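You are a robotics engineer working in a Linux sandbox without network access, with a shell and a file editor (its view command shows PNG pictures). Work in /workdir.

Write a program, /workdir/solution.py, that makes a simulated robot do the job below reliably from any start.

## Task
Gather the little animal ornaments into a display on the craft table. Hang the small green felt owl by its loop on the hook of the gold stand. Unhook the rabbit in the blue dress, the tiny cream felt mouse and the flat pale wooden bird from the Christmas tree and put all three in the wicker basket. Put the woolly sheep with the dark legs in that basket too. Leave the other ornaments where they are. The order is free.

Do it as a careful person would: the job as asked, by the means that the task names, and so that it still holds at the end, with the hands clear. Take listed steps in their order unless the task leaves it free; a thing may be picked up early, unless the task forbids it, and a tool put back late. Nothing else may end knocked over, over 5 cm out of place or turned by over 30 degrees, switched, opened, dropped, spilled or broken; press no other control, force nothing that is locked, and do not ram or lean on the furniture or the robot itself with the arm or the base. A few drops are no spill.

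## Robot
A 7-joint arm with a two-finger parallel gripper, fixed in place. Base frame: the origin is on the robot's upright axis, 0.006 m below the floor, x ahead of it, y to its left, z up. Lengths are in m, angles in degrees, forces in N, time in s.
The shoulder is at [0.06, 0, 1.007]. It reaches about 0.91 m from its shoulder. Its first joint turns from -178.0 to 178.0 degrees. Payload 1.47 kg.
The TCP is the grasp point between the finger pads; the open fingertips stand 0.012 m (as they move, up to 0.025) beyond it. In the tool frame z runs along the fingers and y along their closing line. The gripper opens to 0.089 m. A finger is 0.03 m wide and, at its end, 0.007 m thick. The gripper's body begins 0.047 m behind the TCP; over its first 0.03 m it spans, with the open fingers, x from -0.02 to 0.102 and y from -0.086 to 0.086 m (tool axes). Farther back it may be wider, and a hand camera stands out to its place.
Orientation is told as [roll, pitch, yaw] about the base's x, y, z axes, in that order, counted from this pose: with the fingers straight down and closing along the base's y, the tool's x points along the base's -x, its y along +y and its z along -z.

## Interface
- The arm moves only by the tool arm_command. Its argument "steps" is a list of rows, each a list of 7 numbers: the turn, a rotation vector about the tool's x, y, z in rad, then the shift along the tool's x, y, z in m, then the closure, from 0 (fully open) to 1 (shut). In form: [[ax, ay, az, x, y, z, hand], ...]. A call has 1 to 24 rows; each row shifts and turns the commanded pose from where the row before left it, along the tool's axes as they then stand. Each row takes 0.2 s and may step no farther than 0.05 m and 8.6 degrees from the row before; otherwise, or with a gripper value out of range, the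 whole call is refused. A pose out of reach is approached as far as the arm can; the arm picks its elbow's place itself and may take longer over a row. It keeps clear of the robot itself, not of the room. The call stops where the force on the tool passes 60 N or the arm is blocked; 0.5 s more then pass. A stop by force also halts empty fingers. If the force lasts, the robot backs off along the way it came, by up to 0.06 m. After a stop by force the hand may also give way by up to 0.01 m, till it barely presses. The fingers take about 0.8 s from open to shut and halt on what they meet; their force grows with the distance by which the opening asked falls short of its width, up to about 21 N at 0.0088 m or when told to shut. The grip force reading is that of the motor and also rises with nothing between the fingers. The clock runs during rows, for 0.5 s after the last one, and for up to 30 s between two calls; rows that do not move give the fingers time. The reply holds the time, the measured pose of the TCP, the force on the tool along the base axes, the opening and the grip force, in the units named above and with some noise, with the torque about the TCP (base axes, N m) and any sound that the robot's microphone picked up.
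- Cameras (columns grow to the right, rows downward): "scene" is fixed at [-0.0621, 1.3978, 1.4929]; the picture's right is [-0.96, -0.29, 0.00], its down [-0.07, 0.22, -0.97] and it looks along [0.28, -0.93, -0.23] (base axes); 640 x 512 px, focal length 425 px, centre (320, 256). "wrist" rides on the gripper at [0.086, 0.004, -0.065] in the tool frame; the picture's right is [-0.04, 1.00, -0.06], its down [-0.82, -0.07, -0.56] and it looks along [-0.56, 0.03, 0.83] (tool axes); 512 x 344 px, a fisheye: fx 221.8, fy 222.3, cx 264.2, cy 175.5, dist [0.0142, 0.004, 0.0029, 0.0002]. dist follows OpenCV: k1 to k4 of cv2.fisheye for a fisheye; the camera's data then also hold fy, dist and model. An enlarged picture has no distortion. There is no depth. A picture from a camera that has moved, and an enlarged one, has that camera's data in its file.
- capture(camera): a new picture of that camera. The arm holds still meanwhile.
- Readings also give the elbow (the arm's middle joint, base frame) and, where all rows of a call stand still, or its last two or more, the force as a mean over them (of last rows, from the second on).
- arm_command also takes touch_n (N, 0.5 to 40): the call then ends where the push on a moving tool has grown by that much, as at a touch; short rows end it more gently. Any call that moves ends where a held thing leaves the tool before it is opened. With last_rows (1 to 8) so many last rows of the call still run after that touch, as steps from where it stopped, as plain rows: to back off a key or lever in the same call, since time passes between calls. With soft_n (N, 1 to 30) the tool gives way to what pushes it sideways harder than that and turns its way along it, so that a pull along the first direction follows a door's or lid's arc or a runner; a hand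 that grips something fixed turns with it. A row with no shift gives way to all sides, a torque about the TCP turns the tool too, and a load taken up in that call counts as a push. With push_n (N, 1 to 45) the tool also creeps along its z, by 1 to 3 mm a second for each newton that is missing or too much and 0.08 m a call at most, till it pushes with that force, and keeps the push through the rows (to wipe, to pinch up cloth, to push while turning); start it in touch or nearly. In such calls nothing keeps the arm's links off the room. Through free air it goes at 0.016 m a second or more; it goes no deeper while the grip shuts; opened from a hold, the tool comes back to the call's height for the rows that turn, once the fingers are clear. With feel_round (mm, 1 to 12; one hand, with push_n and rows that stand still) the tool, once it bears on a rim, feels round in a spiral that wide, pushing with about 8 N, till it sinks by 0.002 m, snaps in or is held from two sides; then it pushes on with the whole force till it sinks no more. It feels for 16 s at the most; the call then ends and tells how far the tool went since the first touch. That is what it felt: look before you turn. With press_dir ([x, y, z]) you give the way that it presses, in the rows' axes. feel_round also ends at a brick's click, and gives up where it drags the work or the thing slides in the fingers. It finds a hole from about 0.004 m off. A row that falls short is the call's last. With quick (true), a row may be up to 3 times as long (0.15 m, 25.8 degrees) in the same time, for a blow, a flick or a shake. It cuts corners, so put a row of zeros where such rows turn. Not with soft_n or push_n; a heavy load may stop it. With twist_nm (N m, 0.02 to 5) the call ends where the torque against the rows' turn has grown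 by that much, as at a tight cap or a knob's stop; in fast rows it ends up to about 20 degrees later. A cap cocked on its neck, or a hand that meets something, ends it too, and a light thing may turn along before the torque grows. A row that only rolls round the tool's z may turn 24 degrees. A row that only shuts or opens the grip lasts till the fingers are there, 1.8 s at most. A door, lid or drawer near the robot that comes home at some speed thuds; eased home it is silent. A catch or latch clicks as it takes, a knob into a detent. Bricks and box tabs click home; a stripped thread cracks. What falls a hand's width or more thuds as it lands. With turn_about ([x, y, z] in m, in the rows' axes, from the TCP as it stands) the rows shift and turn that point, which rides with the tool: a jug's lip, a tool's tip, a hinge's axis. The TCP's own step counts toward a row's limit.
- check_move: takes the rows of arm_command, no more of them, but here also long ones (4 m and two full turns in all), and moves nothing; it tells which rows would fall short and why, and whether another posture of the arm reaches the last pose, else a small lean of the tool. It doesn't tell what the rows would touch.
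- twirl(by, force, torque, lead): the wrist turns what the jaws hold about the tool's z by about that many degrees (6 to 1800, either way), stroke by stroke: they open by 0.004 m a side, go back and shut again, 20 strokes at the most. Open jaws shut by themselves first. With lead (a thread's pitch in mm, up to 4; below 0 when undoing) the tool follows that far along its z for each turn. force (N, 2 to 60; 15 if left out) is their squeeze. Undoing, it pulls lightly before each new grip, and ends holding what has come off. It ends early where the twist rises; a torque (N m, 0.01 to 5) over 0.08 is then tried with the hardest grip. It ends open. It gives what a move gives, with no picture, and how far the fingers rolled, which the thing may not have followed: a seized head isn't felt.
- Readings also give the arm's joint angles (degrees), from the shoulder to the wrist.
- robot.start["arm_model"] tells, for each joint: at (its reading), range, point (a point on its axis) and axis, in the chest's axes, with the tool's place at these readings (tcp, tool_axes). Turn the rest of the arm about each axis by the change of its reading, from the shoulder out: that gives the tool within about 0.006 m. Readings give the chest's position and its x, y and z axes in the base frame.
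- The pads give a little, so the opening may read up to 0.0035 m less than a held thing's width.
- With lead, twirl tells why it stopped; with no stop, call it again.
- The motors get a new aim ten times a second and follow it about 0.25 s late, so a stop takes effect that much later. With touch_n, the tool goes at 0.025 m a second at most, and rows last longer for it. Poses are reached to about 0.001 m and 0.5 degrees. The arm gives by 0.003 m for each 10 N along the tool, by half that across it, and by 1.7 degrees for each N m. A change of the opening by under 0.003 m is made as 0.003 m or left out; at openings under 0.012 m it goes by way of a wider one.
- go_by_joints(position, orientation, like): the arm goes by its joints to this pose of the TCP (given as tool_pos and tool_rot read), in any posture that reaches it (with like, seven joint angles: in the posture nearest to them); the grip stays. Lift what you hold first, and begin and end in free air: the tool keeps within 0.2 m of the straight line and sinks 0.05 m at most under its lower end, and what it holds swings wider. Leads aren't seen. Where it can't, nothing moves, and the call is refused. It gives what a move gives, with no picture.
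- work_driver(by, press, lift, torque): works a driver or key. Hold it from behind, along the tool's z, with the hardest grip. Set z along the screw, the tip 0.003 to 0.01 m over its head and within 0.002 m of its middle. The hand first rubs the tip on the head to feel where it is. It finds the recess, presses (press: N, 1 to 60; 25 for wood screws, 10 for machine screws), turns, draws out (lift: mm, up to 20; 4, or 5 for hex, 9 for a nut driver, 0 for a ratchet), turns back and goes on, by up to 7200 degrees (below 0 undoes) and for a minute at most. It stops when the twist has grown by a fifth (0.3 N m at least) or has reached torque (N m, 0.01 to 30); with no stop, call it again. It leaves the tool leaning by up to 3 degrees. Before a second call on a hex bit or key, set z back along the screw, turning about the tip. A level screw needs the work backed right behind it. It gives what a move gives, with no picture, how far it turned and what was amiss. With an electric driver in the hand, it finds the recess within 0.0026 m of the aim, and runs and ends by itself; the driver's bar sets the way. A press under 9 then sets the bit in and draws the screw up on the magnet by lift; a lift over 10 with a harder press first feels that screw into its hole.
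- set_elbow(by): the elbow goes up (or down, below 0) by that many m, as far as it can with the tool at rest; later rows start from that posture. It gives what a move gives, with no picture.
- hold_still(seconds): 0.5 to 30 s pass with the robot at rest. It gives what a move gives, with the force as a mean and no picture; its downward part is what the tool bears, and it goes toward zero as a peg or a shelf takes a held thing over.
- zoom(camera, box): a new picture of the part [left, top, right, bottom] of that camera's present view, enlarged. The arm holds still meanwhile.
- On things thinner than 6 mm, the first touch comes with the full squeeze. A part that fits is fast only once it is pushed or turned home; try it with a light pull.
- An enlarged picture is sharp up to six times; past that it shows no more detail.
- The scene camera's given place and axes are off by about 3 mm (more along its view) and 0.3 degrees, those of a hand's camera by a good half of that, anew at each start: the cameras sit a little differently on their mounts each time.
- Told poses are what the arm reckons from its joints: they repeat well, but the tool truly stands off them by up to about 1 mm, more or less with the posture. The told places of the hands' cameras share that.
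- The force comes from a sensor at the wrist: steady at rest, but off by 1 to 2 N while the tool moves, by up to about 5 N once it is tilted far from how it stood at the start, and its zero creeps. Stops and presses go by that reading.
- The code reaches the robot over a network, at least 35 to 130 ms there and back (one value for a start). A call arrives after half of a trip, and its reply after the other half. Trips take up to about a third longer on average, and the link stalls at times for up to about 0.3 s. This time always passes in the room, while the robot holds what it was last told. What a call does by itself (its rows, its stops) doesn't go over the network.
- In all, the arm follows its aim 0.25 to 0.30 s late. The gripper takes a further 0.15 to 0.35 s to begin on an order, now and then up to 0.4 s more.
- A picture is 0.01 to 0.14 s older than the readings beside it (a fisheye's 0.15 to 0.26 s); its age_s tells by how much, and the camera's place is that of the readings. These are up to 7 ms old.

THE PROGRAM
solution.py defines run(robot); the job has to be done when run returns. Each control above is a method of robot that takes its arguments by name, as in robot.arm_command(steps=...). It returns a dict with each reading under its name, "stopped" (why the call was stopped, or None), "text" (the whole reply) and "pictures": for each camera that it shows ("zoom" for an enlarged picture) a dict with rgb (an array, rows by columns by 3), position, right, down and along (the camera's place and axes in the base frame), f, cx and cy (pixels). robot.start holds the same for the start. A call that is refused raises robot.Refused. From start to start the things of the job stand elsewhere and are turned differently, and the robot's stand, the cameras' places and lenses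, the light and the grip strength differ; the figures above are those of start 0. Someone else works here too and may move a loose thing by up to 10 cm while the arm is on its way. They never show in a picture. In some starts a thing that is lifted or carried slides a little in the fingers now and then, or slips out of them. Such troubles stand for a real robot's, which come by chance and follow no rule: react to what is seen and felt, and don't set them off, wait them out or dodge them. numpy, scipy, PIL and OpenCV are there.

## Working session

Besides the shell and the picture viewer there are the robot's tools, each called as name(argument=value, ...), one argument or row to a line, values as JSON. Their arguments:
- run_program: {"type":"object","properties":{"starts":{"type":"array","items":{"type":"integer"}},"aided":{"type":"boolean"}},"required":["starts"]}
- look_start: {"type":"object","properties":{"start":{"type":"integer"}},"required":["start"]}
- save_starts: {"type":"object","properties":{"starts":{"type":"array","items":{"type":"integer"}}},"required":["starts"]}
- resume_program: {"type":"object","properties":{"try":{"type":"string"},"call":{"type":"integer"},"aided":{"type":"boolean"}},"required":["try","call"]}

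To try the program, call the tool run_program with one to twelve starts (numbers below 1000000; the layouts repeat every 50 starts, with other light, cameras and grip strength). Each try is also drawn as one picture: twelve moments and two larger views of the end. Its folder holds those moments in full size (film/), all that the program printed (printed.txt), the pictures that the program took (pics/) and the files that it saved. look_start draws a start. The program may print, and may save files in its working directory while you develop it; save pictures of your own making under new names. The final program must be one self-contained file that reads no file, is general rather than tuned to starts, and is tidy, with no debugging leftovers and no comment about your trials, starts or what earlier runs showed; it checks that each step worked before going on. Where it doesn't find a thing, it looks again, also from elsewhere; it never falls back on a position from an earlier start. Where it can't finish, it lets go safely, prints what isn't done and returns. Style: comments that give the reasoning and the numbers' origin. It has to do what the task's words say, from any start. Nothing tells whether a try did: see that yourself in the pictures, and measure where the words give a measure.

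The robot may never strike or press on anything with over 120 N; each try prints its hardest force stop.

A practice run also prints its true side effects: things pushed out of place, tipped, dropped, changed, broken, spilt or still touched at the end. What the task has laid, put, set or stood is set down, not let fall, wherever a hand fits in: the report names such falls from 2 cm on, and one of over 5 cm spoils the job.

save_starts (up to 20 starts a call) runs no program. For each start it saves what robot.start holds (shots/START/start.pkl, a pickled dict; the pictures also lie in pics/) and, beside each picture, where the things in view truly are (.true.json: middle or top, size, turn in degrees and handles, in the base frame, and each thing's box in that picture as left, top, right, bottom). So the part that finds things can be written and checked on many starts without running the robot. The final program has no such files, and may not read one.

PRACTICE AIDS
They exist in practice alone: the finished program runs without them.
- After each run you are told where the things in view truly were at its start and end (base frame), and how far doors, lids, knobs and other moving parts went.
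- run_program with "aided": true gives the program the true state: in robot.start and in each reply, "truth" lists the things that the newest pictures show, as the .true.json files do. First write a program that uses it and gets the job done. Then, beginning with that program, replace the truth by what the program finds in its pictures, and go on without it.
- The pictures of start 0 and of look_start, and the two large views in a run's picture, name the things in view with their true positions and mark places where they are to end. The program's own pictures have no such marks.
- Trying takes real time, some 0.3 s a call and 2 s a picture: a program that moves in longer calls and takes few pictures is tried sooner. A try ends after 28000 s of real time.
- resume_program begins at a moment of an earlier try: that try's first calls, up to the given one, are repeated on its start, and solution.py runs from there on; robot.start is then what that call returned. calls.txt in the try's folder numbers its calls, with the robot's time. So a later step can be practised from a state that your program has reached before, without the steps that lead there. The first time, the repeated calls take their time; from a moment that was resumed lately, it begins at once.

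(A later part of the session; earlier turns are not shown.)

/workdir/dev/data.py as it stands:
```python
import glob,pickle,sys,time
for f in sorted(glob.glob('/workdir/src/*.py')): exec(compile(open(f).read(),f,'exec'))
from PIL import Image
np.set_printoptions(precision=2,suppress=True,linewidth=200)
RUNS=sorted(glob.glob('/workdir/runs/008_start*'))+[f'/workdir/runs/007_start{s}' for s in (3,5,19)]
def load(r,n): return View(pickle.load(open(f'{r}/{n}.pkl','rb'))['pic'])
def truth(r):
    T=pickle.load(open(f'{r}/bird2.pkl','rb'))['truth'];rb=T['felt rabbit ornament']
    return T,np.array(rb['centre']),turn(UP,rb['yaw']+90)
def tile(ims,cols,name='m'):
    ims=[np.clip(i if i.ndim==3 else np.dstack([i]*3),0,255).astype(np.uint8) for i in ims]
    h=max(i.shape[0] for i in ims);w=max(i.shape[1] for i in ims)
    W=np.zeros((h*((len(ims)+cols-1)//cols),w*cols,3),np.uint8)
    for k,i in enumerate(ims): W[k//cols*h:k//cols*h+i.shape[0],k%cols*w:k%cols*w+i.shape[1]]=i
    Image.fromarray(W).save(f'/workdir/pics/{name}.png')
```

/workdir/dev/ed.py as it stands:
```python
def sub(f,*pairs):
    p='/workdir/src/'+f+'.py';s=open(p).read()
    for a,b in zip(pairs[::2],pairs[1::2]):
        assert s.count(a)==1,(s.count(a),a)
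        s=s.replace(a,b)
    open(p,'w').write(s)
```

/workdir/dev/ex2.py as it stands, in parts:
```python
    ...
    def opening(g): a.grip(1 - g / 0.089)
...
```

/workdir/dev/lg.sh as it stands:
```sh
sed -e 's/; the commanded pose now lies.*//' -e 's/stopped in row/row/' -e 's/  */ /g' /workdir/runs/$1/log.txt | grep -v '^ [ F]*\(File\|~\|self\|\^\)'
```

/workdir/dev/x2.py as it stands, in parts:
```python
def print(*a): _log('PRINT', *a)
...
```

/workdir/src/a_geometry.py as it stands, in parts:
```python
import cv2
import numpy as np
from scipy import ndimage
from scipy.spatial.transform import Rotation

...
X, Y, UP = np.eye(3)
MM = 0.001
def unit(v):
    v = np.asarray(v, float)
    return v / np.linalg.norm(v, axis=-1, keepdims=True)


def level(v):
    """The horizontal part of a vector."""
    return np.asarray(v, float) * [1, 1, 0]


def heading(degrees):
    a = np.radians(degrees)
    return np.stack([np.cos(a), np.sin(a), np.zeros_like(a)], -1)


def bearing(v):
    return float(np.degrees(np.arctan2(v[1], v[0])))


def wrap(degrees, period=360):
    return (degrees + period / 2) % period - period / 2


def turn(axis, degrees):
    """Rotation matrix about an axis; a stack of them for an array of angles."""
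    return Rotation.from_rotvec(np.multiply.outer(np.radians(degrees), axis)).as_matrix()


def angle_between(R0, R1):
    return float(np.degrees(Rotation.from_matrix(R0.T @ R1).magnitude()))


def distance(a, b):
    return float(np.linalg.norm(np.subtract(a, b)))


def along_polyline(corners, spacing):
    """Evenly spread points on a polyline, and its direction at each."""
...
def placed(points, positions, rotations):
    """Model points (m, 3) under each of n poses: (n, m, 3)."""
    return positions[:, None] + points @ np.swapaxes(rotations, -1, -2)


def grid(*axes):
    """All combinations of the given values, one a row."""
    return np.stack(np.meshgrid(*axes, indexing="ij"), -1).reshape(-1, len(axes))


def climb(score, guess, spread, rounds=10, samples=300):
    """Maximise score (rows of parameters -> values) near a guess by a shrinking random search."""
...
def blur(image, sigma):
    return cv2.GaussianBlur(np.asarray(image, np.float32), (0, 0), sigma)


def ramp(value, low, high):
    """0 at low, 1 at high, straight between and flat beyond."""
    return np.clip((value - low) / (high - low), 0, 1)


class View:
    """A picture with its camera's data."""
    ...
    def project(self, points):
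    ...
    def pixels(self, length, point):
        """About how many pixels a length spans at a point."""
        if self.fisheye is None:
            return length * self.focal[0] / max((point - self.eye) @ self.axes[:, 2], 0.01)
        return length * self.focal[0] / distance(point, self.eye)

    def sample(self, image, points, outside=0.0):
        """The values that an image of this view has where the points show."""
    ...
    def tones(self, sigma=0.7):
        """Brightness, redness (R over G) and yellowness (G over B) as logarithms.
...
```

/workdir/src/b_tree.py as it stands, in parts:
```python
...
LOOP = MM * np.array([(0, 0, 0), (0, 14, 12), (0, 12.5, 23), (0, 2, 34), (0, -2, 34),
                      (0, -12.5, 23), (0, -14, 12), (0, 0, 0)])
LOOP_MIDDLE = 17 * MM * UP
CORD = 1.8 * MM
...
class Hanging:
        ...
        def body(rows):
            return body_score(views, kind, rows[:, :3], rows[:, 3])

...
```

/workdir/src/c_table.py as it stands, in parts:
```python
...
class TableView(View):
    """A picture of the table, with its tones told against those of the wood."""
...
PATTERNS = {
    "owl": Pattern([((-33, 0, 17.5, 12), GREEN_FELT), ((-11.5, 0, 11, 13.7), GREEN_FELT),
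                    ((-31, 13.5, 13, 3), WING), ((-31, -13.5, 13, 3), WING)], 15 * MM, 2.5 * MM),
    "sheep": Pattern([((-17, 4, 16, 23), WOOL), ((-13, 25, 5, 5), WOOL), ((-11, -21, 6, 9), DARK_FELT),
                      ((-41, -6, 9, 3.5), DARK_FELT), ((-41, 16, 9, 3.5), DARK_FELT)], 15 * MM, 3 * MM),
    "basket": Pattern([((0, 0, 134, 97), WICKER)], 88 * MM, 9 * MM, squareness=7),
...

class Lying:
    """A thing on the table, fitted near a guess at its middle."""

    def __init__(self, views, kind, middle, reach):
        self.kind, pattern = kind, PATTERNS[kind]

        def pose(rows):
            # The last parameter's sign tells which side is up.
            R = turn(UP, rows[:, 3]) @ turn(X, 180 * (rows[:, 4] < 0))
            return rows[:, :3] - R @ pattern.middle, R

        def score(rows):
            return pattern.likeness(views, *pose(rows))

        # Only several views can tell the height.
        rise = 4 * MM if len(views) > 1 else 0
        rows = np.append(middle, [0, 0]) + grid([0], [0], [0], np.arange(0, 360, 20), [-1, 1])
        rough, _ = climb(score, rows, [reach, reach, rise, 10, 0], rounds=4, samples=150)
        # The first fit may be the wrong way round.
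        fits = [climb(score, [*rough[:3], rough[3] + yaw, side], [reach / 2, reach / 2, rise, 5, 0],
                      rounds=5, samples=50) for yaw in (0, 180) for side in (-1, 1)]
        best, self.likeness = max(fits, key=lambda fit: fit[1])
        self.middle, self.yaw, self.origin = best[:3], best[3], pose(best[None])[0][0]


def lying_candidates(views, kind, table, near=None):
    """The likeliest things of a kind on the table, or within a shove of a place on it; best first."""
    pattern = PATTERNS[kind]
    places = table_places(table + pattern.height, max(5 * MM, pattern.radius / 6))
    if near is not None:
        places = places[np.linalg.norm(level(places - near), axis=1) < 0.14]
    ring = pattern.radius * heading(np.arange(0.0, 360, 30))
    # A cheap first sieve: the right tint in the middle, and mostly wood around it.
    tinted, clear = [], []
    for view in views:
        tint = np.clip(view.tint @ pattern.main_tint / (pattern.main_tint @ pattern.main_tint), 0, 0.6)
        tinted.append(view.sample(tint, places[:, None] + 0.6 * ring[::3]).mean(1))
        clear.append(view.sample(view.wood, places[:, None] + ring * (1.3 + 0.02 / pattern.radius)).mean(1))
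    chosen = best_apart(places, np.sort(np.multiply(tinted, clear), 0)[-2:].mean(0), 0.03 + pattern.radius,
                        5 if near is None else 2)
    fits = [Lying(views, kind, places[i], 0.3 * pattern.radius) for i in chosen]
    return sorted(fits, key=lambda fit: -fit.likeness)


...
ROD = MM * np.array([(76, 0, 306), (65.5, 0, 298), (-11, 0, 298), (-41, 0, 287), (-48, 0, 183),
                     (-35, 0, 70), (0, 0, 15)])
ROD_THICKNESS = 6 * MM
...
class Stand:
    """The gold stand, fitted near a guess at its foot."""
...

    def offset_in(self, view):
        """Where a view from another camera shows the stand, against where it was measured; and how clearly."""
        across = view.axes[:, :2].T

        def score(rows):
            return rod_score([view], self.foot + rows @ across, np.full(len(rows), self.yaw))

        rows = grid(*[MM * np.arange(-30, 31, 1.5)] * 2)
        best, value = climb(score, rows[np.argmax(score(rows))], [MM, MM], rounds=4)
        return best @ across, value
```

```bash
cd /workdir && sh dev/lg.sh 018_start53 | grep -v ' st:' | cut -c1-200; cd dev; cat > pk.py <<'E'
from data import *
# usage: pk.py cols size globs...
ims=[];n=int(sys.argv[2])
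for g in sys.argv[3:]:
    for f in sorted(glob.glob('/workdir/runs/'+g+'*.pkl')):
        im=np.array(pickle.load(open(f,'rb'))['pic']['rgb'])
        k=n/max(im.shape[:2]);im=cv2.resize(im,None,fx=k,fy=k,interpolation=cv2.INTER_AREA)
        cv2.putText(im,f.split('_start')[1][:-4],(2,12),0,0.42,(255,255,0),1);ims.append(im)
tile(ims,int(sys.argv[1]))
E
python3 pk.py 4 400 '018_start53/*_st_'
```

```text
PRINT open gap 0.0747 gf 0.0 F [-1.2, -4.2, 2.1] [0.268, -0.561, 1.589] [0.048, 0.047, 0.165] -87.0 0
5 _run:1039 t348 [ 0.26 -0.554 1.552] [ 54 -49 -59 53 -36 49 -21] [-1.2 -4.2 2.1] 0.0481
PRINT 0.048 gap 0.0481 gf 0.0 F [-1.2, -4.3, 2.0] [0.269, -0.558, 1.589] [0.048, 0.047, 0.165] -88.0 2
8 _run:1039 t352 [ 0.26 -0.554 1.552] [ 54 -49 -59 53 -36 49 -21] [-1.6 -4.3 2.1] 0.0497 row 3: the held thing left the tool; the commanded pose is now the measured one
PRINT 0.044 gap 0.0449 gf 1.7 F [-1.5, -4.4, 2.1] [0.27, -0.558, 1.589] [0.048, 0.047, 0.165] -88.0 3
11 _run:1039 t355 [ 0.259 -0.555 1.552] [ 54 -49 -59 53 -36 48 -21] [-1.6 -4.5 1.9] 0.0432 row 3: the held thing left the tool; the commanded pose is now the measured one
PRINT 0.04 gap 0.0407 gf 3.3 F [-1.7, -5.0, 2.8] [0.27, -0.559, 1.59] [0.048, 0.047, 0.165] -88.0 2
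14 _run:1039 t359 [ 0.26 -0.555 1.552] [ 53 -49 -59 54 -36 48 -21] [-2. -4.4 1.9] 0.0449 row 3: the held thing left the tool; the commanded pose is now the measured one
PRINT 0.036 gap 0.0384 gf 6.8 F [-1.3, -5.6, 5.4] [0.271, -0.56, 1.59] [0.048, 0.047, 0.165] -90.0 2
17 _run:1039 t362 [ 0.259 -0.555 1.554] [ 54 -49 -59 53 -36 48 -21] [-1.9 -5.7 5.8] 0.0345
PRINT 0.032 gap 0.0331 gf 3.9 F [-2.0, -5.6, 5.7] [0.272, -0.56, 1.591] [0.048, 0.047, 0.165] -89.0 2
20 _run:1039 t366 [ 0.259 -0.554 1.554] [ 54 -49 -59 53 -36 48 -20] [-1.4 -6. 6.7] 0.0304
PRINT 0.028 gap 0.0304 gf 6.1 F [-1.5, -5.9, 6.9] [0.272, -0.559, 1.591] [0.048, 0.047, 0.165] -90.0 3
23 _run:1040 t369 [ 0.259 -0.554 1.554] [ 54 -49 -59 53 -36 48 -20] [-1.3 -4.6 1.7] 0.0743
24 _run:1040 t375 [ 0.259 -0.554 1.554] [ 54 -49 -59 53 -36 48 -20] [-1.3 -4.6 1.7] 0.0743
PRINT open gap 0.0743 gf 0.1 F [-1.2, -4.6, 1.8] [0.272, -0.56, 1.589] [0.048, 0.047, 0.165] -90.0 1
27 _run:1042 t377 [ 0.217 -0.53 1.552] [ 43 -52 -53 62 -35 49 -20] [-0.8 -4.6 1.7] 0.0743
28 _run:1042 t379 [ 0.214 -0.529 1.603] [ 69 -38 -67 21 -33 66 -27] [-1.3 -5.4 1.7] 0.0743
29 _run:1042 t380 [ 0.218 -0.531 1.603] [ 69 -38 -67 22 -33 65 -26] [-1.4 -4.8 1.8] 0.0743 out of reach, approached as far as the arm can: row 2 (row 2: the arm is stretched; short by 0.005 m and 0.0 
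Traceback (most recent call last):
<run_path>.Trouble: the arm fell short of a pose
```

View /workdir/pics/m.png

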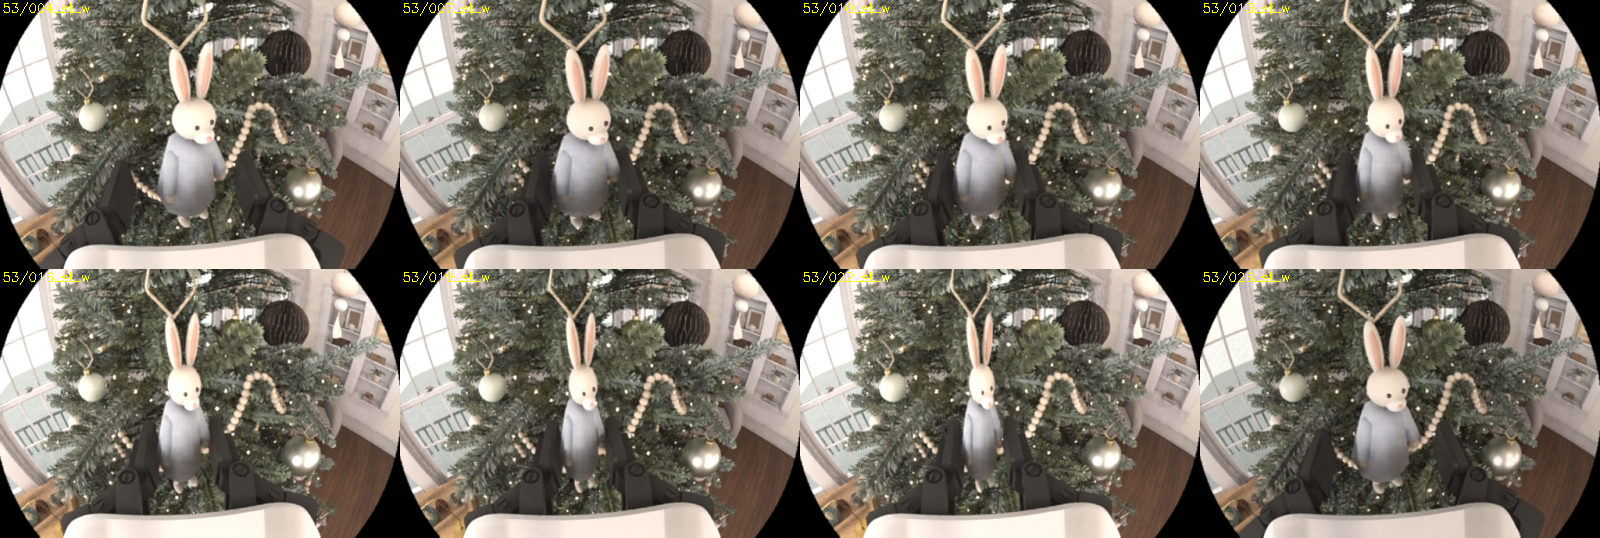

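```bash
cd /workdir && cp -r src dev/src_v1 && cat > src/d_owl.py <<'E'


# ----------------------------------------------------------------------------
# Seeing a loop, on the table or in the hand
# ----------------------------------------------------------------------------


class LoopView(View):
    """A picture in which to look for cord.

    With an earlier view from the same fixed camera, only what has changed since is kept.
    """

    def __init__(self, picture, before=None):
        super().__init__(picture)
        self.marks = (self.tones() - (before.tones() if before else 0)) * [1, 2, 2]

    def cord(self, points, directions):
        """Evidence (0..1) for a line that differs from both its sides in the same way."""
        aside = CORD * unit(np.cross(points - self.eye, directions) + 1e-9)
        middle, left, right = (self.sample(self.marks, points + k * aside) for k in (0, 1, -1))
        return np.tanh(np.sqrt(((middle - left) * (middle - right)).sum(-1).clip(0)) / 0.4)


class Loop(NamedTuple):
    knot: np.ndarray
    axes: np.ndarray
    seen: np.ndarray  # how much of the cord each view shows

    def moved(self, position, axes):
        """The loop in the base frame, if it was told in a frame with this pose."""
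        return self._replace(knot=position + axes @ self.knot, axes=axes @ self.axes)

    def relative(self, position, axes):
        """The reverse of `moved`."""
        return self.moved(-axes.T @ position, axes.T)


def fit_loop(views, knot, axes, reach, tilts=(0,), rolls=(0,)):
    """A loop near a guess: within a reach (mm, along its own axes), tilted in its plane or rolled."""
    points, directions = along_polyline(LOOP, 3 * MM)

    def pose(rows):
        R = axes @ turn(X, rows[:, 3]) @ turn(Y, rows[:, 4]) @ turn(UP, rows[:, 5])
        return knot + (LOOP_MIDDLE + rows[:, :3]) @ axes.T - R @ LOOP_MIDDLE, R

    def seen(rows):
        knots, R = pose(rows)
        cord = placed(points, knots, R), placed(directions, 0 * knots, R)
        return np.array([view.cord(*cord).mean(1) for view in views])

    def score(rows):
        # The slight pull to the guess settles what the pictures leave open.
        return seen(rows).mean(0) - 0.03 * np.linalg.norm(rows / [0.01, 0.01, 0.01, 30, 30, 90], axis=1)

    rows = grid(*(MM * np.arange(-far, far + 0.1, 1.5) for far in reach), tilts, [0], rolls)
    best, _ = climb(score, rows[np.argsort(-score(rows))[:30]], [1.5 * MM] * 3 + [6] * 3, rounds=14)
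    (knot_found,), (axes_found,) = pose(best[None])
    return Loop(knot_found, axes_found, seen(best[None])[:, 0])


def lying_loop(views, thing):
    """The loop of a lying animal, on edge, flat or anywhere between."""
    on_edge = np.column_stack([heading(thing.yaw + 90), UP, heading(thing.yaw)])
    return fit_loop(views, thing.origin, on_edge, (6, 6, 6), rolls=np.arange(-90, 90, 15))
E
cd dev; python3 - <<'E'
from ed import *
sub('a_geometry','''import cv2
import numpy as np
from scipy import ndimage
''','''from typing import NamedTuple

import cv2
import numpy as np
from scipy.spatial import KDTree
''')
s=open('/workdir/src/c_table.py').read()
a=s.index('class Lying:');b=s.index('def lying_candidates')
s=s[:a]+'''class Lying(NamedTuple):
    likeness: float
    middle: np.ndarray
    yaw: float
    origin: np.ndarray


def fit_lying(views, kind, middle, reach):
    """A thing near a guess at its middle, fitted both ways round: the likelier way first."""
    pattern = PATTERNS[kind]

    def pose(rows):
        # The last parameter's sign tells which side is up.
        R = turn(UP, rows[:, 3]) @ turn(X, 180 * (rows[:, 4] < 0))
        return rows[:, :3] - R @ pattern.middle, R

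    def score(rows):
        return pattern.likeness(views, *pose(rows))

    # Only several views can tell the height.
    rise = 4 * MM if len(views) > 1 else 0
    rows = np.append(middle, [0, 0]) + grid([0], [0], [0], np.arange(0, 360, 20), [-1, 1])
    rough, _ = climb(score, rows, [reach, reach, rise, 10, 0], rounds=4, samples=150)
    fits = []
    for yaw in rough[3], rough[3] + 180:
        sides = [climb(score, [*rough[:3], yaw, side], [reach / 2, reach / 2, rise, 5, 0], rounds=5, samples=50)
                 for side in (-1, 1)]
        best, likeness = max(sides, key=lambda side: side[1])
        fits.append(Lying(likeness, best[:3], best[3], pose(best[None])[0][0]))
    return sorted(fits, key=lambda fit: -fit.likeness)


'''+s[b:]
s=s.replace('fits = [Lying(views, kind, places[i], 0.3 * pattern.radius) for i in chosen]','fits = [fit_lying(views, kind, places[i], 0.3 * pattern.radius)[0] for i in chosen]')
a=s.index('    def offset_in')
s=s[:a]+'''    def offset_in(self, view):
        """Where an enlarged view shows the stand, against where it was measured; and how clearly.

        The whole outline is matched, ends and all: seen along its hook, the stand is one straight line.
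        """
        width = view.pixels(ROD_THICKNESS, self.tip)
        corners = view.project(self.foot + ROD @ turn(UP, self.yaw).T)
        rod = cv2.polylines(np.zeros_like(view.gold), [np.int32(corners)], False, 1, round(width))
        gold = ramp(view.gold - np.median(view.gold), 0.1, 0.4)
        rod, gold = (blur(image, 0.2 * width) - blur(image, width) for image in (rod, gold))
        margin = round(4 * width)  # three times the fixed camera's usual error
        match = cv2.matchTemplate(gold, rod[margin:-margin, margin:-margin], cv2.TM_CCORR_NORMED)
        _, clarity, _, corner = cv2.minMaxLoc(match)
        return view.axes[:, :2] @ np.subtract(corner, margin) * ROD_THICKNESS / width, clarity
'''
open('/workdir/src/c_table.py','w').write(s)
E
cat > t_off.py <<'E'
from data import *
ims=[]
for r in sorted(glob.glob('/workdir/runs/01[17]_*')):
    fs=sorted(glob.glob(r+'/*look_at_stand*.pkl'))
    if not fs: continue
    D=[pickle.load(open(f,'rb')) for f in fs];h=D[-1]['truth']['display stand hook']
    foot=np.array(h['top'])-0.043*heading(h['yaw']-90)-0.301*UP
    st=Stand([TableView(d['pic']) for d in D],foot)
    v=TableView(pickle.load(open(glob.glob(r+'/*hang_owl_s.pkl')[0],'rb'))['pic'])
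    o,c=st.offset_in(v);print(r[14:],'err',(st.foot-foot)*1000,'off',o*1000,round(c,2))
    im=v.rgb.copy();cv2.polylines(im,[np.int32(v.project(st.foot+o+ROD@turn(UP,st.yaw).T))],False,(255,0,0),1);ims.append(cv2.resize(im,None,fx=.6,fy=.6,interpolation=cv2.INTER_AREA))
tile(ims,5)
E
python3 t_off.py
cat > t_loop.py <<'E'
from data import *
for r in sorted(glob.glob('/workdir/runs/01[17]_*')):
    fs=sorted(glob.glob(r+'/*look_down*.pkl'))
    for kind,ff in (('owl',fs[-2:]),('sheep',fs[:2])):
        D=[pickle.load(open(f,'rb')) for f in ff];t=D[-1]['truth'][f'felt {kind} ornament']
        V=[TableView(d['pic']) for d in D];L=[LoopView(d['pic']) for d in D]
        b=lying_candidates(V,kind,t['centre'][2]-0.013,np.array(t['centre']))[0]
        t0=time.time();o=[]
        for f in fit_lying(V,kind,b.middle,3*MM):
            l=lying_loop(L,f);o.append('%.2f yaw %4.0f seen %s knot %s roll %3.0f'%(f.likeness,wrap(f.yaw-t['yaw']+90),l.seen,(turn(UP,t['yaw']-90).T@(l.knot-t['centre'])*1000).round(),np.degrees(np.arcsin(l.axes[2,0]))))
        print(r[14:],kind,*o,'%.1fs'%(time.time()-t0),sep=' | ')
E
python3 t_loop.py
```

```text
011_start10 err [-3.04 -0.53 -0.06] off [-1.25  1.3  -4.69] 0.84
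011_start14 err [ 2.75 -0.88 -2.05] off [ 0.24 -1.04  2.01] 0.84
011_start21 err [-1.53  0.01  0.43] off [12.08 -0.76  0.6 ] 0.83
011_start53 err [ 3.58  2.27 -3.26] off [-8.88 -1.41  7.52] 0.81
017_start1 err [-1.46  0.62  1.61] off [ 3.77 -1.15  2.94] 0.78
017_start11 err [-2.    1.93  0.33] off [-2.33 -0.9   0.3 ] 0.87
017_start4 err [ 1.51  0.76 -5.3 ] off [ 1.97 -2.12  6.98] 0.96
017_start5 err [-0.5   0.67  1.53] off [-1.6   0.09  0.57] 0.92
017_start6 err [-3.14 -0.47 -6.84] off [ 2.34 -3.12  8.16] 0.83
017_start64 err [-0.39 -1.94  1.46] off [ 2.42  1.04 -7.83] 0.84
017_start7 err [ 2.    2.68 -2.29] off [0.96 0.07 0.56] 0.87
017_start8 err [-0.92  0.62  0.9 ] off [ 1.73  1.06 -3.21] 0.87
017_start9 err [-2.05  1.67  1.35] off [-5.79 -0.13 -4.3 ] 0.85
011_start10 | owl | 0.79 yaw   -1 seen [0.42 0.76] knot [ 7. -2. -0.] roll   0 | 0.45 yaw  168 seen [0.04 0.04] knot [-56.   5.  -2.] roll   1 | 0.5s
011_start10 | sheep | 0.76 yaw   -1 seen [0.85 0.54] knot [7. 2. 2.] roll   2 | 0.50 yaw -176 seen [0.48 0.31] knot [-18.  20.   3.] roll  -7 | 0.5s
011_start14 | owl | 0.74 yaw   -2 seen [0.52 0.64] knot [8. 1. 5.] roll  13 | 0.41 yaw  172 seen [0.08 0.07] knot [-58.   4.   6.] roll  -3 | 0.5s
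011_start14 | sheep | 0.72 yaw    0 seen [0.74 0.73] knot [7. 4. 6.] roll  -1 | 0.48 yaw -168 seen [0.25 0.21] knot [-19.  -2.   3.] roll   2 | 0.5s
011_start21 | owl | 0.76 yaw   -4 seen [0.56 0.71] knot [ 8. -1. -5.] roll  15 | 0.44 yaw  164 seen [0.04 0.01] knot [-52.  14.  -3.] roll  -7 | 0.5s
011_start21 | sheep | 0.76 yaw    0 seen [0.77 0.83] knot [7. 2. 4.] roll  -0 | 0.50 yaw -167 seen [0.38 0.3 ] knot [-18.  -9.  -5.] roll   3 | 0.5s
011_start53 | owl | 0.73 yaw  175 seen [0.24 0.05] knot [-46.   3.  -7.] roll  -1 | 0.45 yaw    2 seen [0.65 0.74] knot [ 6. -1. -7.] roll  16 | 0.5s
011_start53 | sheep | 0.73 yaw   -1 seen [0.79 0.85] knot [4. 4. 2.] roll  -1 | 0.50 yaw -166 seen [0.15 0.31] knot [-26.   1.   6.] roll   0 | 0.5s
017_start1 | owl | 0.79 yaw   -5 seen [0.67 0.71] knot [ 7. -1.  1.] roll  14 | 0.46 yaw  167 seen [0.04 0.04] knot [-53.  11.   1.] roll  -2 | 0.5s
017_start1 | sheep | 0.67 yaw   -1 seen [0.4  0.54] knot [5. 3. 3.] roll   4 | 0.51 yaw  179 seen [0.33 0.34] knot [-26.  12.  -2.] roll  26 | 0.5s
017_start11 | owl | 0.77 yaw   -5 seen [0.59 0.64] knot [ 7. -1.  1.] roll  15 | 0.44 yaw  167 seen [0.02 0.03] knot [-54.  12.  -3.] roll   1 | 0.5s
017_start11 | sheep | 0.67 yaw   -1 seen [0.36 0.47] knot [5. 2. 1.] roll   3 | 0.48 yaw  179 seen [0.26 0.31] knot [-27.  13.  -1.] roll  28 | 0.5s
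017_start2 | owl | 0.74 yaw   -3 seen [0.51 0.6 ] knot [ 5. -1.  4.] roll  14 | 0.43 yaw  169 seen [0.05 0.17] knot [-61.  14.  11.] roll  70 | 0.5s
017_start2 | sheep | 0.65 yaw    0 seen [0.24 0.49] knot [3. 4. 6.] roll   4 | 0.46 yaw -178 seen [0.25 0.24] knot [-22.  19.  -2.] roll  25 | 0.5s
017_start4 | owl | 0.75 yaw   -2 seen [0.54 0.65] knot [ 6. -5. -3.] roll  14 | 0.43 yaw -179 seen [0.05 0.05] knot [-56.  -4.  -3.] roll   1 | 0.5s
017_start4 | sheep | 0.65 yaw    0 seen [0.25 0.55] knot [ 6. -0.  3.] roll   3 | 0.46 yaw  172 seen [0.16 0.36] knot [-19.  13.  -4.] roll  28 | 0.5s
017_start5 | owl | 0.70 yaw  178 seen [0.21 0.11] knot [-42.  -6.  -6.] roll  38 | 0.43 yaw    1 seen [0.74 0.62] knot [11.  1. -0.] roll  -0 | 0.5s
017_start5 | sheep | 0.59 yaw   -4 seen [0.47 0.6 ] knot [7. 3. 2.] roll   3 | 0.51 yaw  171 seen [0.36 0.31] knot [-24.  12.  -1.] roll  28 | 0.5s
017_start6 | owl | 0.74 yaw   -3 seen [0.61 0.57] knot [ 6. -3. -1.] roll  14 | 0.41 yaw  165 seen [0.06 0.07] knot [-54.   9.  -3.] roll  -1 | 0.5s
017_start6 | sheep | 0.64 yaw   -0 seen [0.43 0.51] knot [5. 2. 1.] roll   4 | 0.46 yaw  177 seen [0.3  0.29] knot [-20.  14.  -6.] roll  28 | 0.5s
017_start64 | owl | 0.76 yaw   -5 seen [0.69 0.69] knot [ 9. -1.  0.] roll  15 | 0.42 yaw  172 seen [0.04 0.05] knot [-53.   6.  -2.] roll   1 | 0.5s
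017_start64 | sheep | 0.66 yaw    0 seen [0.51 0.57] knot [6. 4. 5.] roll   4 | 0.46 yaw  174 seen [0.43 0.38] knot [-18.  16.  -5.] roll  25 | 0.5s
017_start7 | owl | 0.75 yaw   -4 seen [0.68 0.66] knot [ 6. -0. -1.] roll  15 | 0.43 yaw  165 seen [0.03 0.02] knot [-54.  16.  -3.] roll   0 | 0.5s
017_start7 | sheep | 0.67 yaw   -1 seen [0.4  0.47] knot [6. 2. 1.] roll   4 | 0.45 yaw  176 seen [0.32 0.31] knot [-20.  16.  -7.] roll  23 | 0.5s
017_start8 | owl | 0.70 yaw  173 seen [0.11 0.11] knot [-42.   6.   0.] roll -58 | 0.43 yaw   -1 seen [0.6  0.54] knot [ 8. -1. -5.] roll  15 | 0.5s
017_start8 | sheep | 0.66 yaw   -2 seen [0.37 0.5 ] knot [6. 3. 3.] roll   4 | 0.45 yaw  178 seen [0.33 0.32] knot [-19.  18.  -0.] roll  23 | 0.5s
017_start9 | owl | 0.77 yaw   -5 seen [0.64 0.65] knot [5. 1. 6.] roll  15 | 0.44 yaw  165 seen [0.04 0.05] knot [-54.  15.   2.] roll  -4 | 0.5s
017_start9 | sheep | 0.64 yaw    0 seen [0.47 0.58] knot [5. 5. 8.] roll   3 | 0.50 yaw -166 seen [0.31 0.39] knot [-22.   2.  11.] roll  31 | 0.6s
```

View /workdir/pics/m.png

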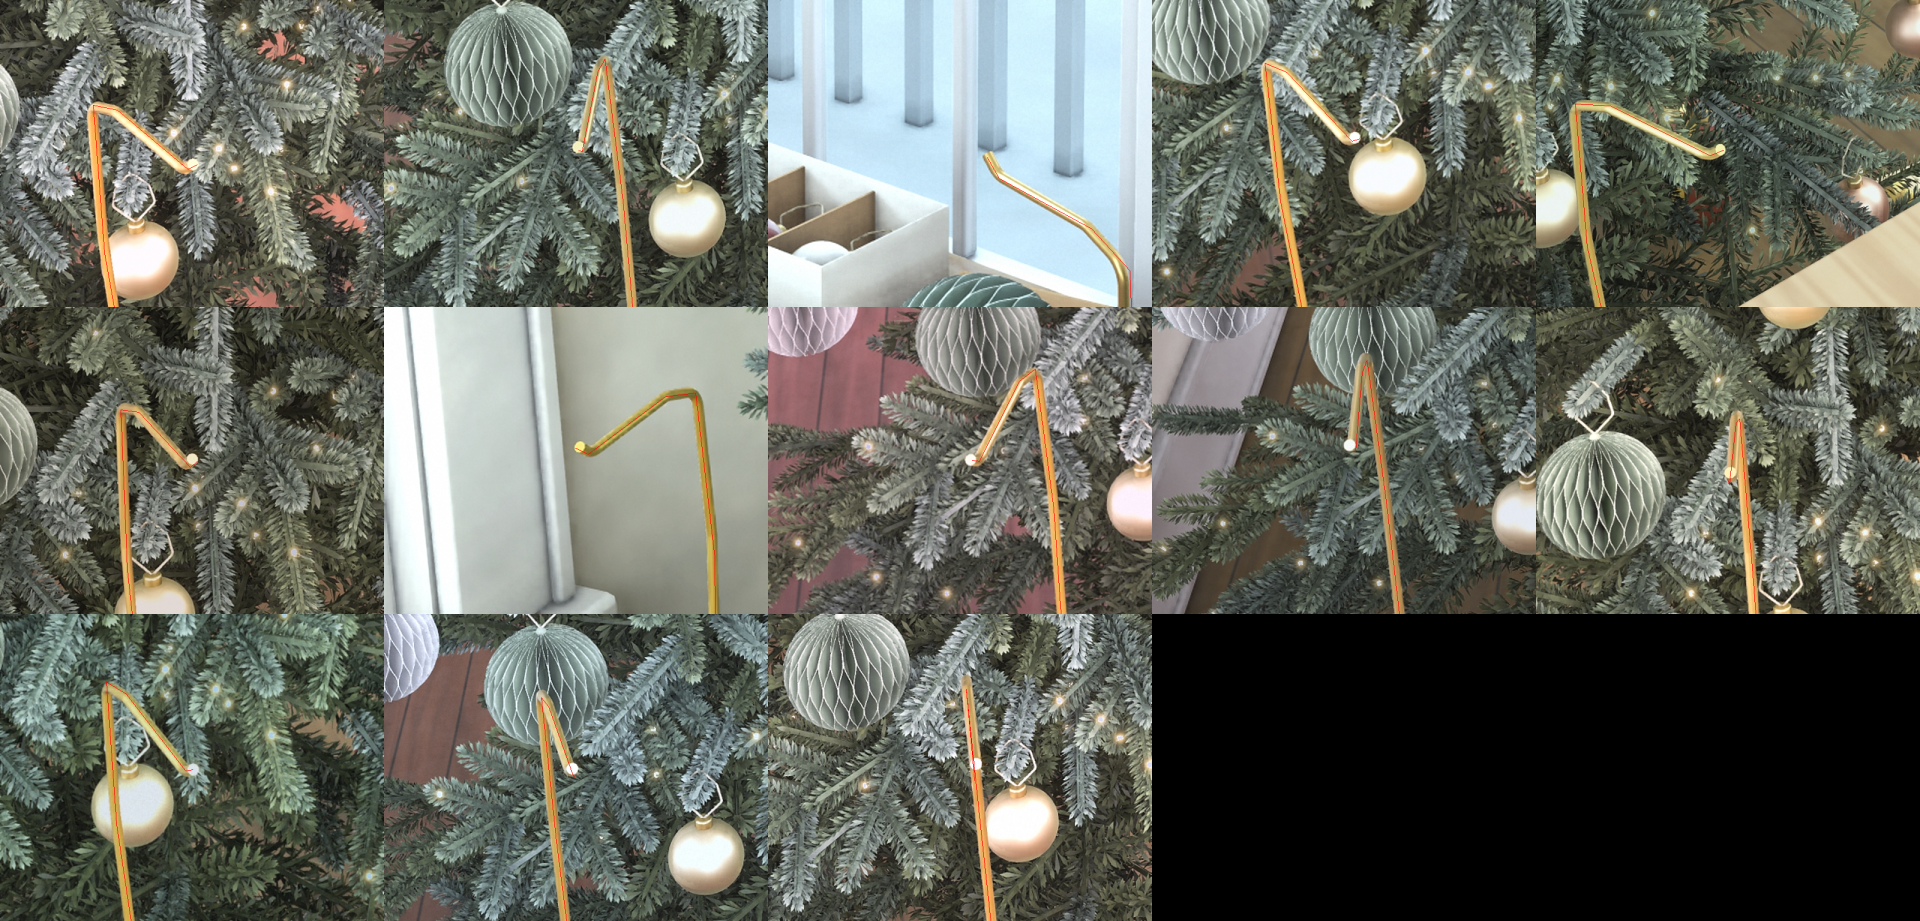

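```bash
cd /workdir && cat > src/e_arm.py <<'E'


# ----------------------------------------------------------------------------
# The arm
# ----------------------------------------------------------------------------

SHOULDER = np.array([0.06, 0, 1.007])
FINGERS_DOWN = np.diag([-1.0, 1, -1])  # the pose from which the robot counts roll, pitch and yaw
REACH = 0.63  # from shoulder to wrist; by the arm's model it is fully stretched at 0.649
WIDEST = 0.089
THINNEST = 2 * MM  # the bird's plate reads over twice that, empty fingers 0
TOUCH = 3.0  # N; the force reading is off by up to 2 N while the tool moves


class Trouble(Exception):
    """A step did not work; the text tells what was seen or felt."""


class Slipped(Trouble):
    """The thing that was carried is no longer between the pads."""


def polar(degrees, radius, height):
    return level(SHOULDER) + radius * heading(degrees) + height * UP


def azimuth(point):
    return bearing(point - SHOULDER)


def radial(point):
    return np.linalg.norm(level(point - SHOULDER), axis=-1)


def aim(yaw, pitch):
    """Tool axes for fingers that point along a bearing, pitched down, with the camera on top."""
    return turn(UP, yaw) @ turn(Y, pitch) @ np.column_stack([UP, -Y, X])


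def fingertips(gap):
    """How far the fingertips stand beyond the TCP: they swing on 55 mm links."""
    return np.sqrt(0.055**2 - (gap / 2 - 0.009)**2) - 0.030


def stretch(position, axes):
    """How far the wrist gets from the shoulder: it sits 0.247 m behind the TCP and 0.076 m off the tool's axis."""
    behind = position - 0.247 * axes[..., 2] - SHOULDER
    along = (behind * axes[..., 2]).sum(-1)
    return np.hypot(along, np.linalg.norm(np.cross(behind, axes[..., 2]), axis=-1) - 0.076)


def within_reach(position, axes, pivot=None):
    """The axes, with the fingers raised (outward, or about a pivot) as far as it takes to get there."""
    pivot = heading(azimuth(position) - 90) if pivot is None else pivot
    leaned = turn(pivot, np.arange(0, 50, 2)) @ axes
    return leaned[np.argmin(np.maximum(stretch(position, leaned), REACH))]


class Arm:
    """Checked moves and aimed pictures."""

    def __init__(self, robot):
        self.robot, self.closure = robot, 0.0
        self.carrying = False
        self.way_out = []  # poses that lead back to free air, the nearest last
        self.lenses = {camera: self.picture(camera=camera) for camera in ("wrist", "scene")}
        self.note(robot.start)
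        wrist = View(self.lenses["wrist"])
        self.camera = self.axes.T @ (wrist.eye - self.position)
        self.camera_axes = self.axes.T @ wrist.axes

    def call(self, control, **arguments):
        try:
            return getattr(self.robot, control)(**arguments)
        except self.robot.Refused as refusal:
            raise Trouble(f"{control} was refused: {refusal}") from None

    def note(self, reply):
        """Take over a reply's readings; tell why the call stopped, if it did."""
        self.position = np.array(reply["tool_pos"])
        self.axes = Rotation.from_euler("xyz", reply["tool_rot"], degrees=True).as_matrix() @ FINGERS_DOWN
        self.gap, self.joints = reply["finger_gap"], np.array(reply["joint angles"])
        self.force = np.array(reply["ft_force"])
        if self.carrying and self.gap < THINNEST:
            self.carrying = False
            raise Slipped("it slipped from the fingers")
        return reply["stopped"] or ""

    def follow(self, path, axes, step, touch):
        """Go along path(0..1) while turning to the axes. False if a touch ended the move."""
        spin = Rotation.from_matrix(self.axes.T @ axes).as_rotvec()
        longest = max(distance(path(t), path(t + 0.05)) for t in np.arange(0, 0.99, 0.05)) / 0.05
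        count = int(np.ceil(max(longest / step, angle_between(self.axes, axes) / 8, 1)))
        rows = []
        for i in range(count):
            now = self.axes @ Rotation.from_rotvec(spin * i / count).as_matrix()
            shift = now.T @ (path((i + 1) / count) - path(i / count))
            rows.append([*(spin / count).tolist(), *shift.tolist(), self.closure])
        options = {"touch_n": touch} if touch else {}
        for first in range(0, count, 24):
            stopped = self.note(self.call("arm_command", steps=rows[first:first + 24], **options))
            if "as much as was asked" in stopped:
                return False
            if "left the tool" in stopped:
                # Once the fingers have followed up, their gap tells whether it is gone or has only slid.
                self.wait(1)
                done = min(np.linspace(0, 1, 101), key=lambda t: distance(path(t), self.position))
                miss = self.position - path(done)
                return self.follow(lambda t: path(done + t * (1 - done)) + (1 - t) * miss, axes, step, touch)
            if stopped:
                raise Trouble(stopped)
        # A pose out of reach does not count as a stop.
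        if distance(self.position, path(1)) > 6 * MM or angle_between(self.axes, axes) > 3:
            raise Trouble("the arm fell short of a pose")
        return True

    def move(self, position, axes=None, step=0.04, touch=None):
        """Go in a straight line."""
        start = self.position
        return self.follow(lambda t: start + t * (position - start), self.axes if axes is None else axes,
                           step, touch)

    def feel(self, position, axes=None):
        """Go slowly in a straight line; False if the tool touched something on the way."""
        return self.move(position, axes, step=5 * MM, touch=TOUCH)

    def swing(self, position, axes):
        """Go on an arc about the shoulder, which keeps the wrist away from the robot's body."""
        start, end = (np.array([azimuth(p), radial(p), p[2]]) for p in (self.position, position))
        self.follow(lambda t: polar(*(start + t * (end - start))), within_reach(position, axes), 0.04, None)

    def mark_way_out(self):
        self.way_out.append((self.position, self.axes))

    def back_out(self, keep=0):
        """Go back through the marked poses, all but the first few."""
        while len(self.way_out) > keep:
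            self.move(*self.way_out.pop(), step=0.012)

    def grip(self, gap):
        self.carrying = False
        self.closure = float(np.clip(1 - gap / WIDEST, 0, 1))
        self.note(self.call("arm_command", steps=[[0] * 6 + [self.closure]] * 3))

    def take(self):
        """Shut the fingers fully: plush keeps giving, and would work loose from any fixed opening."""
        self.grip(0)
        self.wait(0.5)
        if self.gap < THINNEST:
            raise Trouble("the fingers shut on nothing")
        self.carrying = True

    def let_go(self, gap):
        """Open in stages, so that the squeezed felt does not spring away."""
        for stage in np.linspace(self.gap, gap, 4)[1:]:
            self.grip(stage)

    def wait(self, seconds):
        self.note(self.call("hold_still", seconds=seconds))

    def straighten(self):
        """Bring the elbow up over the shoulder with the tool at rest; long moves let it drift aside."""
        angles = Rotation.from_matrix(self.axes @ FINGERS_DOWN).as_euler("xyz", degrees=True)
        self.note(self.call("go_by_joints", position=self.position.tolist(), orientation=angles.tolist(),
                            like=[azimuth(self.position), -5, 0, 85, 0, 100, 0]))

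    def place_camera(self, eye, axes):
        self.swing(eye - axes @ self.camera, axes)

    def picture(self, box=None, camera="wrist"):
        if box is None:
            return self.call("capture", camera=camera)["pictures"][camera]
        return self.call("zoom", camera=camera, box=[int(edge) for edge in box])["pictures"]["zoom"]

    def close_up(self, point, radius, camera="wrist"):
        """An enlarged picture of what lies within a radius of a point."""
        lens = View(self.lenses[camera])
        if camera == "wrist":
            lens.eye, lens.axes = self.position + self.axes @ self.camera, self.axes @ self.camera_axes
        half = min(lens.pixels(radius, point), 110)  # wider boxes come out with too little detail
        middle = np.clip(lens.project(point), half, lens.size - half)
        return self.picture([*(middle - half), *(middle + half)], camera)
E
python3 - <<'E'
import pickle
s=pickle.load(open('/workdir/shots/3/start.pkl','rb'));print(s['chest position'], s['text'])
for i in range(0,30,3): print(pickle.load(open(f'/workdir/shots/{i}/start.pkl','rb'))['chest position'],end=' ')
E
sh dev/lg.sh 011_start21 | grep -v FIT | sed -n '1,32p;95,135p' | cut -c1-150
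```

```text
[-0.0002, -0.0001, 1.007] t: 0.0
tool_pos: [0.4224, 0.0923, 1.2296]
tool_rot: [-0.1, -0.1, -0.1]
ft_force: [0.0, 0.0, 0.0]
ft_torque: [0.0, 0.0, 0.0]
finger_gap: 0.0888
grip_force: 0.0
joint angles: [82.5, -21.5, -48.0, 84.6, -17.0, 109.4, -149.2]
elbow: [0.0889, -0.0792, 1.2919]
chest position: [-0.0002, -0.0001, 1.007]
chest axes: [[1.0, 0.0, 0.0], [0.0, 1.0, 0.0], [0.0, 0.0, 1.0]]
[0.0001, -0.0001, 1.0071] [-0.0002, -0.0001, 1.007] [0.0001, 0.0001, 1.007] [-0.0001, -0.0001, 1.007] [-0.0001, 0.0001, 1.0068] [-0.0001, -0.0, 1.0071] [-0.0001, -0.0001, 1.0069] [0.0001, -0.0, 1.007] [-0.0, 0.0001, 1.0071] [0.0, -0.0001, 1.0071] 3 unwind:741 t1 [0.344 0.084 1.227] [ 74 -34 -31 96 -19 113 -120] [-0.2 -0.3 -0.1] 0.0887
4 unwind:742 t4 [0.38 0.27 1.222] [ 61 -4 -19 78 -1 106 -28] [-0.1 -0.3 0.2] 0.0887
5 to_table:749 t6 [0.382 0.27 1.22 ] [ 59 -4 -18 78 -2 105 1] [ 0.1 0.3 -0.2] 0.0887
6 straighten:634 t7 [0.382 0.27 1.22 ] [ 43 -4 -3 78 -1 105 0] [ 0. -0.1 -0.3] 0.0887
7 survey_table:763 t8 [0.382 0.27 1.22 ] [ 40 -30 0 115 0 65 0] [ 0.8 -1.4 -0.1] 0.0887
9 survey_table:772 t11 [0.148 0.462 1.25 ] [ 56 -20 17 101 9 69 -6] [ 0.5 -1.7 -0.1] 0.0887
11 survey_table:772 t13 [0.184 0.327 1.15 ] [ 56 -48 8 137 10 61 -9] [ 0.7 -2. 0.1] 0.0887
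13 survey_table:772 t14 [0.335 0.383 1.25 ] [ 45 -19 7 100 3 69 -2] [ 1. -1.6 0.4] 0.0887
15 survey_table:772 t16 [0.31 0.245 1.15 ] [ 42 -48 1 137 2 60 -2] [ 0.8 -1.6 0.3] 0.0887
17 look_down:791 t23 [0.212 0.285 0.929] [ 46 -27 14 148 8 58 7] [ 0. -0.1 -0.1] 0.0887
19 look_down:791 t24 [0.296 0.214 0.93 ] [ 40 -28 2 149 1 58 -7] [ 0.5 -0.2 -0.1] 0.0887
21 pick_up:834 t28 [0.328 0.306 0.881] [ 29 -5 20 138 2 47 87] [ 0.1 -0.5 0.1] 0.0781
23 pick_up:836 t33 [0.329 0.306 0.77 ] [ 29 11 18 142 -8 28 94] [-0.3 0. 0.9] 0.0781 row 24: TOUCH
24 pick_up:839 t34 [0.328 0.306 0.781] [ 29 9 19 142 -6 29 93] [ 0. -0.1 0. ] 0.0781
25 pick_up:841 t36 [0.329 0.306 0.783] [ 29 9 19 142 -6 30 94] [-1.7 -1.9 5.6] 0.0315
26 pick_up:842 t38 [0.329 0.306 0.821] [ 28 3 20 141 -1 36 90] [ 0.1 -0.2 -0.2] 0.0276
27 pick_up:843 t39 [0.328 0.306 0.961] [ 28 -12 19 130 5 62 86] [ 0.2 -0.1 -0.3] 0.0276
28 look_at_basket:800 t46 [0.126 0.455 1.028] [ 56 -12 11 125 39 63 -32] [ 0.9 -0.8 0.4] 0.0276
30 lay_in_basket:852 t49 [0.159 0.524 0.96 ] [ 56 10 29 110 -19 58 74] [-0.1 -0.4 0. ] 0.0276
31 lay_in_basket:853 t50 [0.157 0.523 0.891] [ 57 15 28 115 -24 49 78] [ 0.4 -0.5 -0.1] 0.0276
32 lay_in_basket:854 t54 [0.157 0.523 0.796] [ 60 25 23 118 -34 38 87] [ 0.4 -0.3 -0.1] 0.0276 row 21: TOUCH
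PRINT laid sheep [-0.001 -0.001 0.016]
34 lay_in_basket:857 t56 [0.157 0.523 0.796] [ 60 25 23 118 -34 38 87] [ 0.3 -0.4 0. ] 0.0619
35 lay_in_basket:858 t58 [0.158 0.523 0.831] [ 59 21 25 118 -30 42 84] [ 0.3 -0.3 -0.3] 0.0619
36 lay_in_basket:859 t59 [0.159 0.523 0.961] [ 56 10 29 109 -18 58 73] [ 0.6 0.1 -0.1] 0.0619
37 look_at_basket:800 t61 [0.127 0.461 1.029] [ 52 -11 15 124 40 63 -32] [-0.1 -1.3 0.1] 0.0619
39 look_down:791 t65 [0.263 0.389 0.927] [ 44 -3 19 127 1 56 9] [-0.2 -0.3 0. ] 0.0887
41 look_down:791 t66 [0.349 0.324 0.927] [ 37 -4 12 128 1 56 -5] [ 0. 0.2 -0.2] 0.0887
43 pick_up:834 t70 [0.383 0.414 0.885] [ 43 16 10 111 -3 54 100] [ 0.2 0.1 -0.3] 0.0547
45 pick_up:836 t75 [0.383 0.413 0.776] [ 44 27 8 115 -6 38 102] [-0.1 -0.2 1.1] 0.0547 row 24: TOUCH
46 pick_up:839 t76 [0.383 0.413 0.781] [ 44 26 8 116 -6 39 101] [ 0. 0.3 -0.4] 0.0547
47 pick_up:841 t78 [0.383 0.413 0.782] [ 44 26 8 115 -6 39 101] [0. 0.3 0. ] 0.0156
134 lay_in_basket:853 t225 [0.204 0.453 0.894] [ 57 6 16 122 -2 52 -36] [0. 0.4 0.1] 0.012
135 lay_in_basket:854 t230 [0.204 0.453 0.788] [ 58 18 14 127 -7 36 -33] [ 0.3 -0.3 0.8] 0.012 row 23: TOUCH
PRINT laid mouse [ 0. -0.001 0.003]
137 lay_in_basket:857 t232 [0.204 0.453 0.788] [ 58 18 14 127 -7 36 -33] [-0.2 0.2 0. ] 0.0276
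138 lay_in_basket:858 t233 [0.203 0.454 0.835] [ 58 12 15 125 -4 43 -35] [-0.1 0.1 -0.1] 0.0276
139 lay_in_basket:859 t235 [0.203 0.453 0.965] [ 56 2 17 116 0 63 -38] [ 0.1 0.1 -0.4] 0.0276
140 look_at_basket:800 t236 [0.128 0.459 1.029] [ 54 -11 13 124 39 63 -32] [ 0.4 -1.2 0.5] 0.0276
142 to_table:749 t251 [0.381 0.27 1.22 ] [ 36 -4 4 79 0 105 0] [0.1 0. 0. ] 0.0887
143 straighten:634 t252 [0.381 0.27 1.22 ] [ 36 -4 4 79 0 105 0] [0.1 0.2 0. ] 0.0887
144 to_tree:755 t255 [0.373 0.18 1.499] [ 35 -45 -2 110 -6 36 4] [ 4.2 -3. -0.5] 0.0887
145 to_tree:757 t258 [ 0.357 -0.083 1.52 ] [ -1 -55 -5 116 -23 30 16] [ 4.7 -0.8 -1.6] 0.0887
146 unhook:891 t261 [ 0.445 -0.067 1.289] [ -4 -55 -8 145 -98 12 92] [ 4.5 -0.7 -1.5] 0.0887
148 unhook:891 t262 [ 0.428 -0.125 1.348] [ 10 -58 -27 140 -73 8 51] [ 4.5 -0.7 -1.6] 0.0887
150 unhook:891 t264 [ 0.409 -0.182 1.288] [ 23 -73 -47 147 -72 6 27] [ 4.7 -1.6 -1.2] 0.0887
152 unhook:901 t265 [ 0.45 -0.093 1.367] [ -6 -50 -8 135 -75 14 69] [ 4.1 -0.4 -1.5] 0.0547
154 unhook:903 t270 [ 0.534 -0.131 1.366] [-11 -31 -9 120 -92 5 88] [ 4.4 -0.2 -1.7] 0.0547
PRINT short bird [ 0.001 -0.001 -0. ]
156 unhook:906 t272 [ 0.534 -0.131 1.366] [-11 -31 -9 120 -92 5 88] [ 4.3 -0.3 -1.6] 0.0047
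157 unhook:908 t273 [ 0.534 -0.131 1.378] [-10 -31 -9 120 -87 6 82] [ 4.3 -0.2 -1.7] 0.0047
158 unhook:909 t276 [ 0.484 -0.129 1.378] [ -7 -41 -12 128 -79 8 71] [ 4.4 -0.3 -1.5] 0.0047
160 unhook:911 t279 [ 0.439 -0.109 1.378] [ -3 -52 -11 135 -72 15 63] [ 4.3 -0.8 -1.5] 0.0047
161 to_table:747 t280 [ 0.358 -0.085 1.501] [ 17 -58 -10 118 -50 37 34] [ 4.4 -0.9 -1.5] 0.0047
162 to_table:748 t283 [0.372 0.18 1.5 ] [ 53 -46 -9 109 -28 39 19] [ 3.9 -2.8 -0.8] 0.0047
163 to_table:749 t287 [0.382 0.27 1.22 ] [ 59 -4 -18 79 -2 105 1] [0.2 0.4 0. ] 0.0047
164 straighten:634 t288 [0.382 0.27 1.22 ] [ 45 -4 -5 79 0 105 0] [ 0.1 0.1 -0.3] 0.0047
165 look_at_basket:800 t294 [0.126 0.455 1.028] [ 60 -11 8 125 38 63 -31] [ 0.5 -1. 0.6] 0.0047
167 lay_in_basket:852 t296 [0.2 0.464 0.966] [ 61 3 12 114 0 63 -37] [ 0.2 0.4 -0.2] 0.0047
168 lay_in_basket:853 t297 [0.2 0.463 0.895] [ 61 7 13 121 -2 52 -35] [ 0. 0.5 -0.1] 0.0047
169 lay_in_basket:854 t302 [0.2 0.463 0.801] [ 61 18 12 125 -6 38 -32] [ 0.3 -0.2 1. ] 0.0047 row 21: TOUCH
PRINT laid bird [ 0.001 -0. 0.016]
171 lay_in_basket:857 t304 [0.2 0.463 0.801] [ 61 18 12 125 -6 38 -32] [0. 0. 0.] 0.022
172 lay_in_basket:858 t305 [0.2 0.463 0.836] [ 60 13 13 124 -5 43 -33] [0. 0.2 0.2] 0.022
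173 lay_in_basket:859 t306 [0.199 0.463 0.965] [ 59 3 15 114 -1 63 -36] [ 0.2 0.2 -0.3] 0.022
174 look_at_basket:800 t308 [0.128 0.458 1.028] [ 56 -11 11 125 39 63 -32] [ 0.3 -0.9 0.4] 0.022
176 to_table:749 t313 [0.382 0.271 1.22 ] [ 38 -3 2 78 0 105 0] [0.1 0.2 0.2] 0.0887
177 straighten:634 t314 [0.382 0.271 1.22 ] [ 38 -3 2 78 0 105 0] [0. 0.1 0. ] 0.0887
178 to_tree:755 t316 [0.371 0.179 1.5 ] [ 36 -46 -2 110 -7 36 5] [ 3.9 -2.8 -0.4] 0.0887
179 to_tree:757 t319 [ 0.351 -0.107 1.52 ] [ -4 -55 -6 117 -26 30 18] [ 4.7 -0.3 -1.4] 0.0887
180 unhook:891 t320 [ 0.509 -0.123 1.54 ] [-16 -27 1 98 -30 21 29] [ 4.7 -0.2 -1.3] 0.0887
182 unhook:891 t322 [ 0.486 -0.18 1.601] [ 7 -23 -20 83 -10 28 1] [ 4.3 -0.7 -1.4] 0.0887
184 unhook:891 t323 [ 0.464 -0.236 1.54 ] [ 21 -35 -34 97 -1 23 -17] [ 4.4 -1.1 -1. ] 0.0887
```

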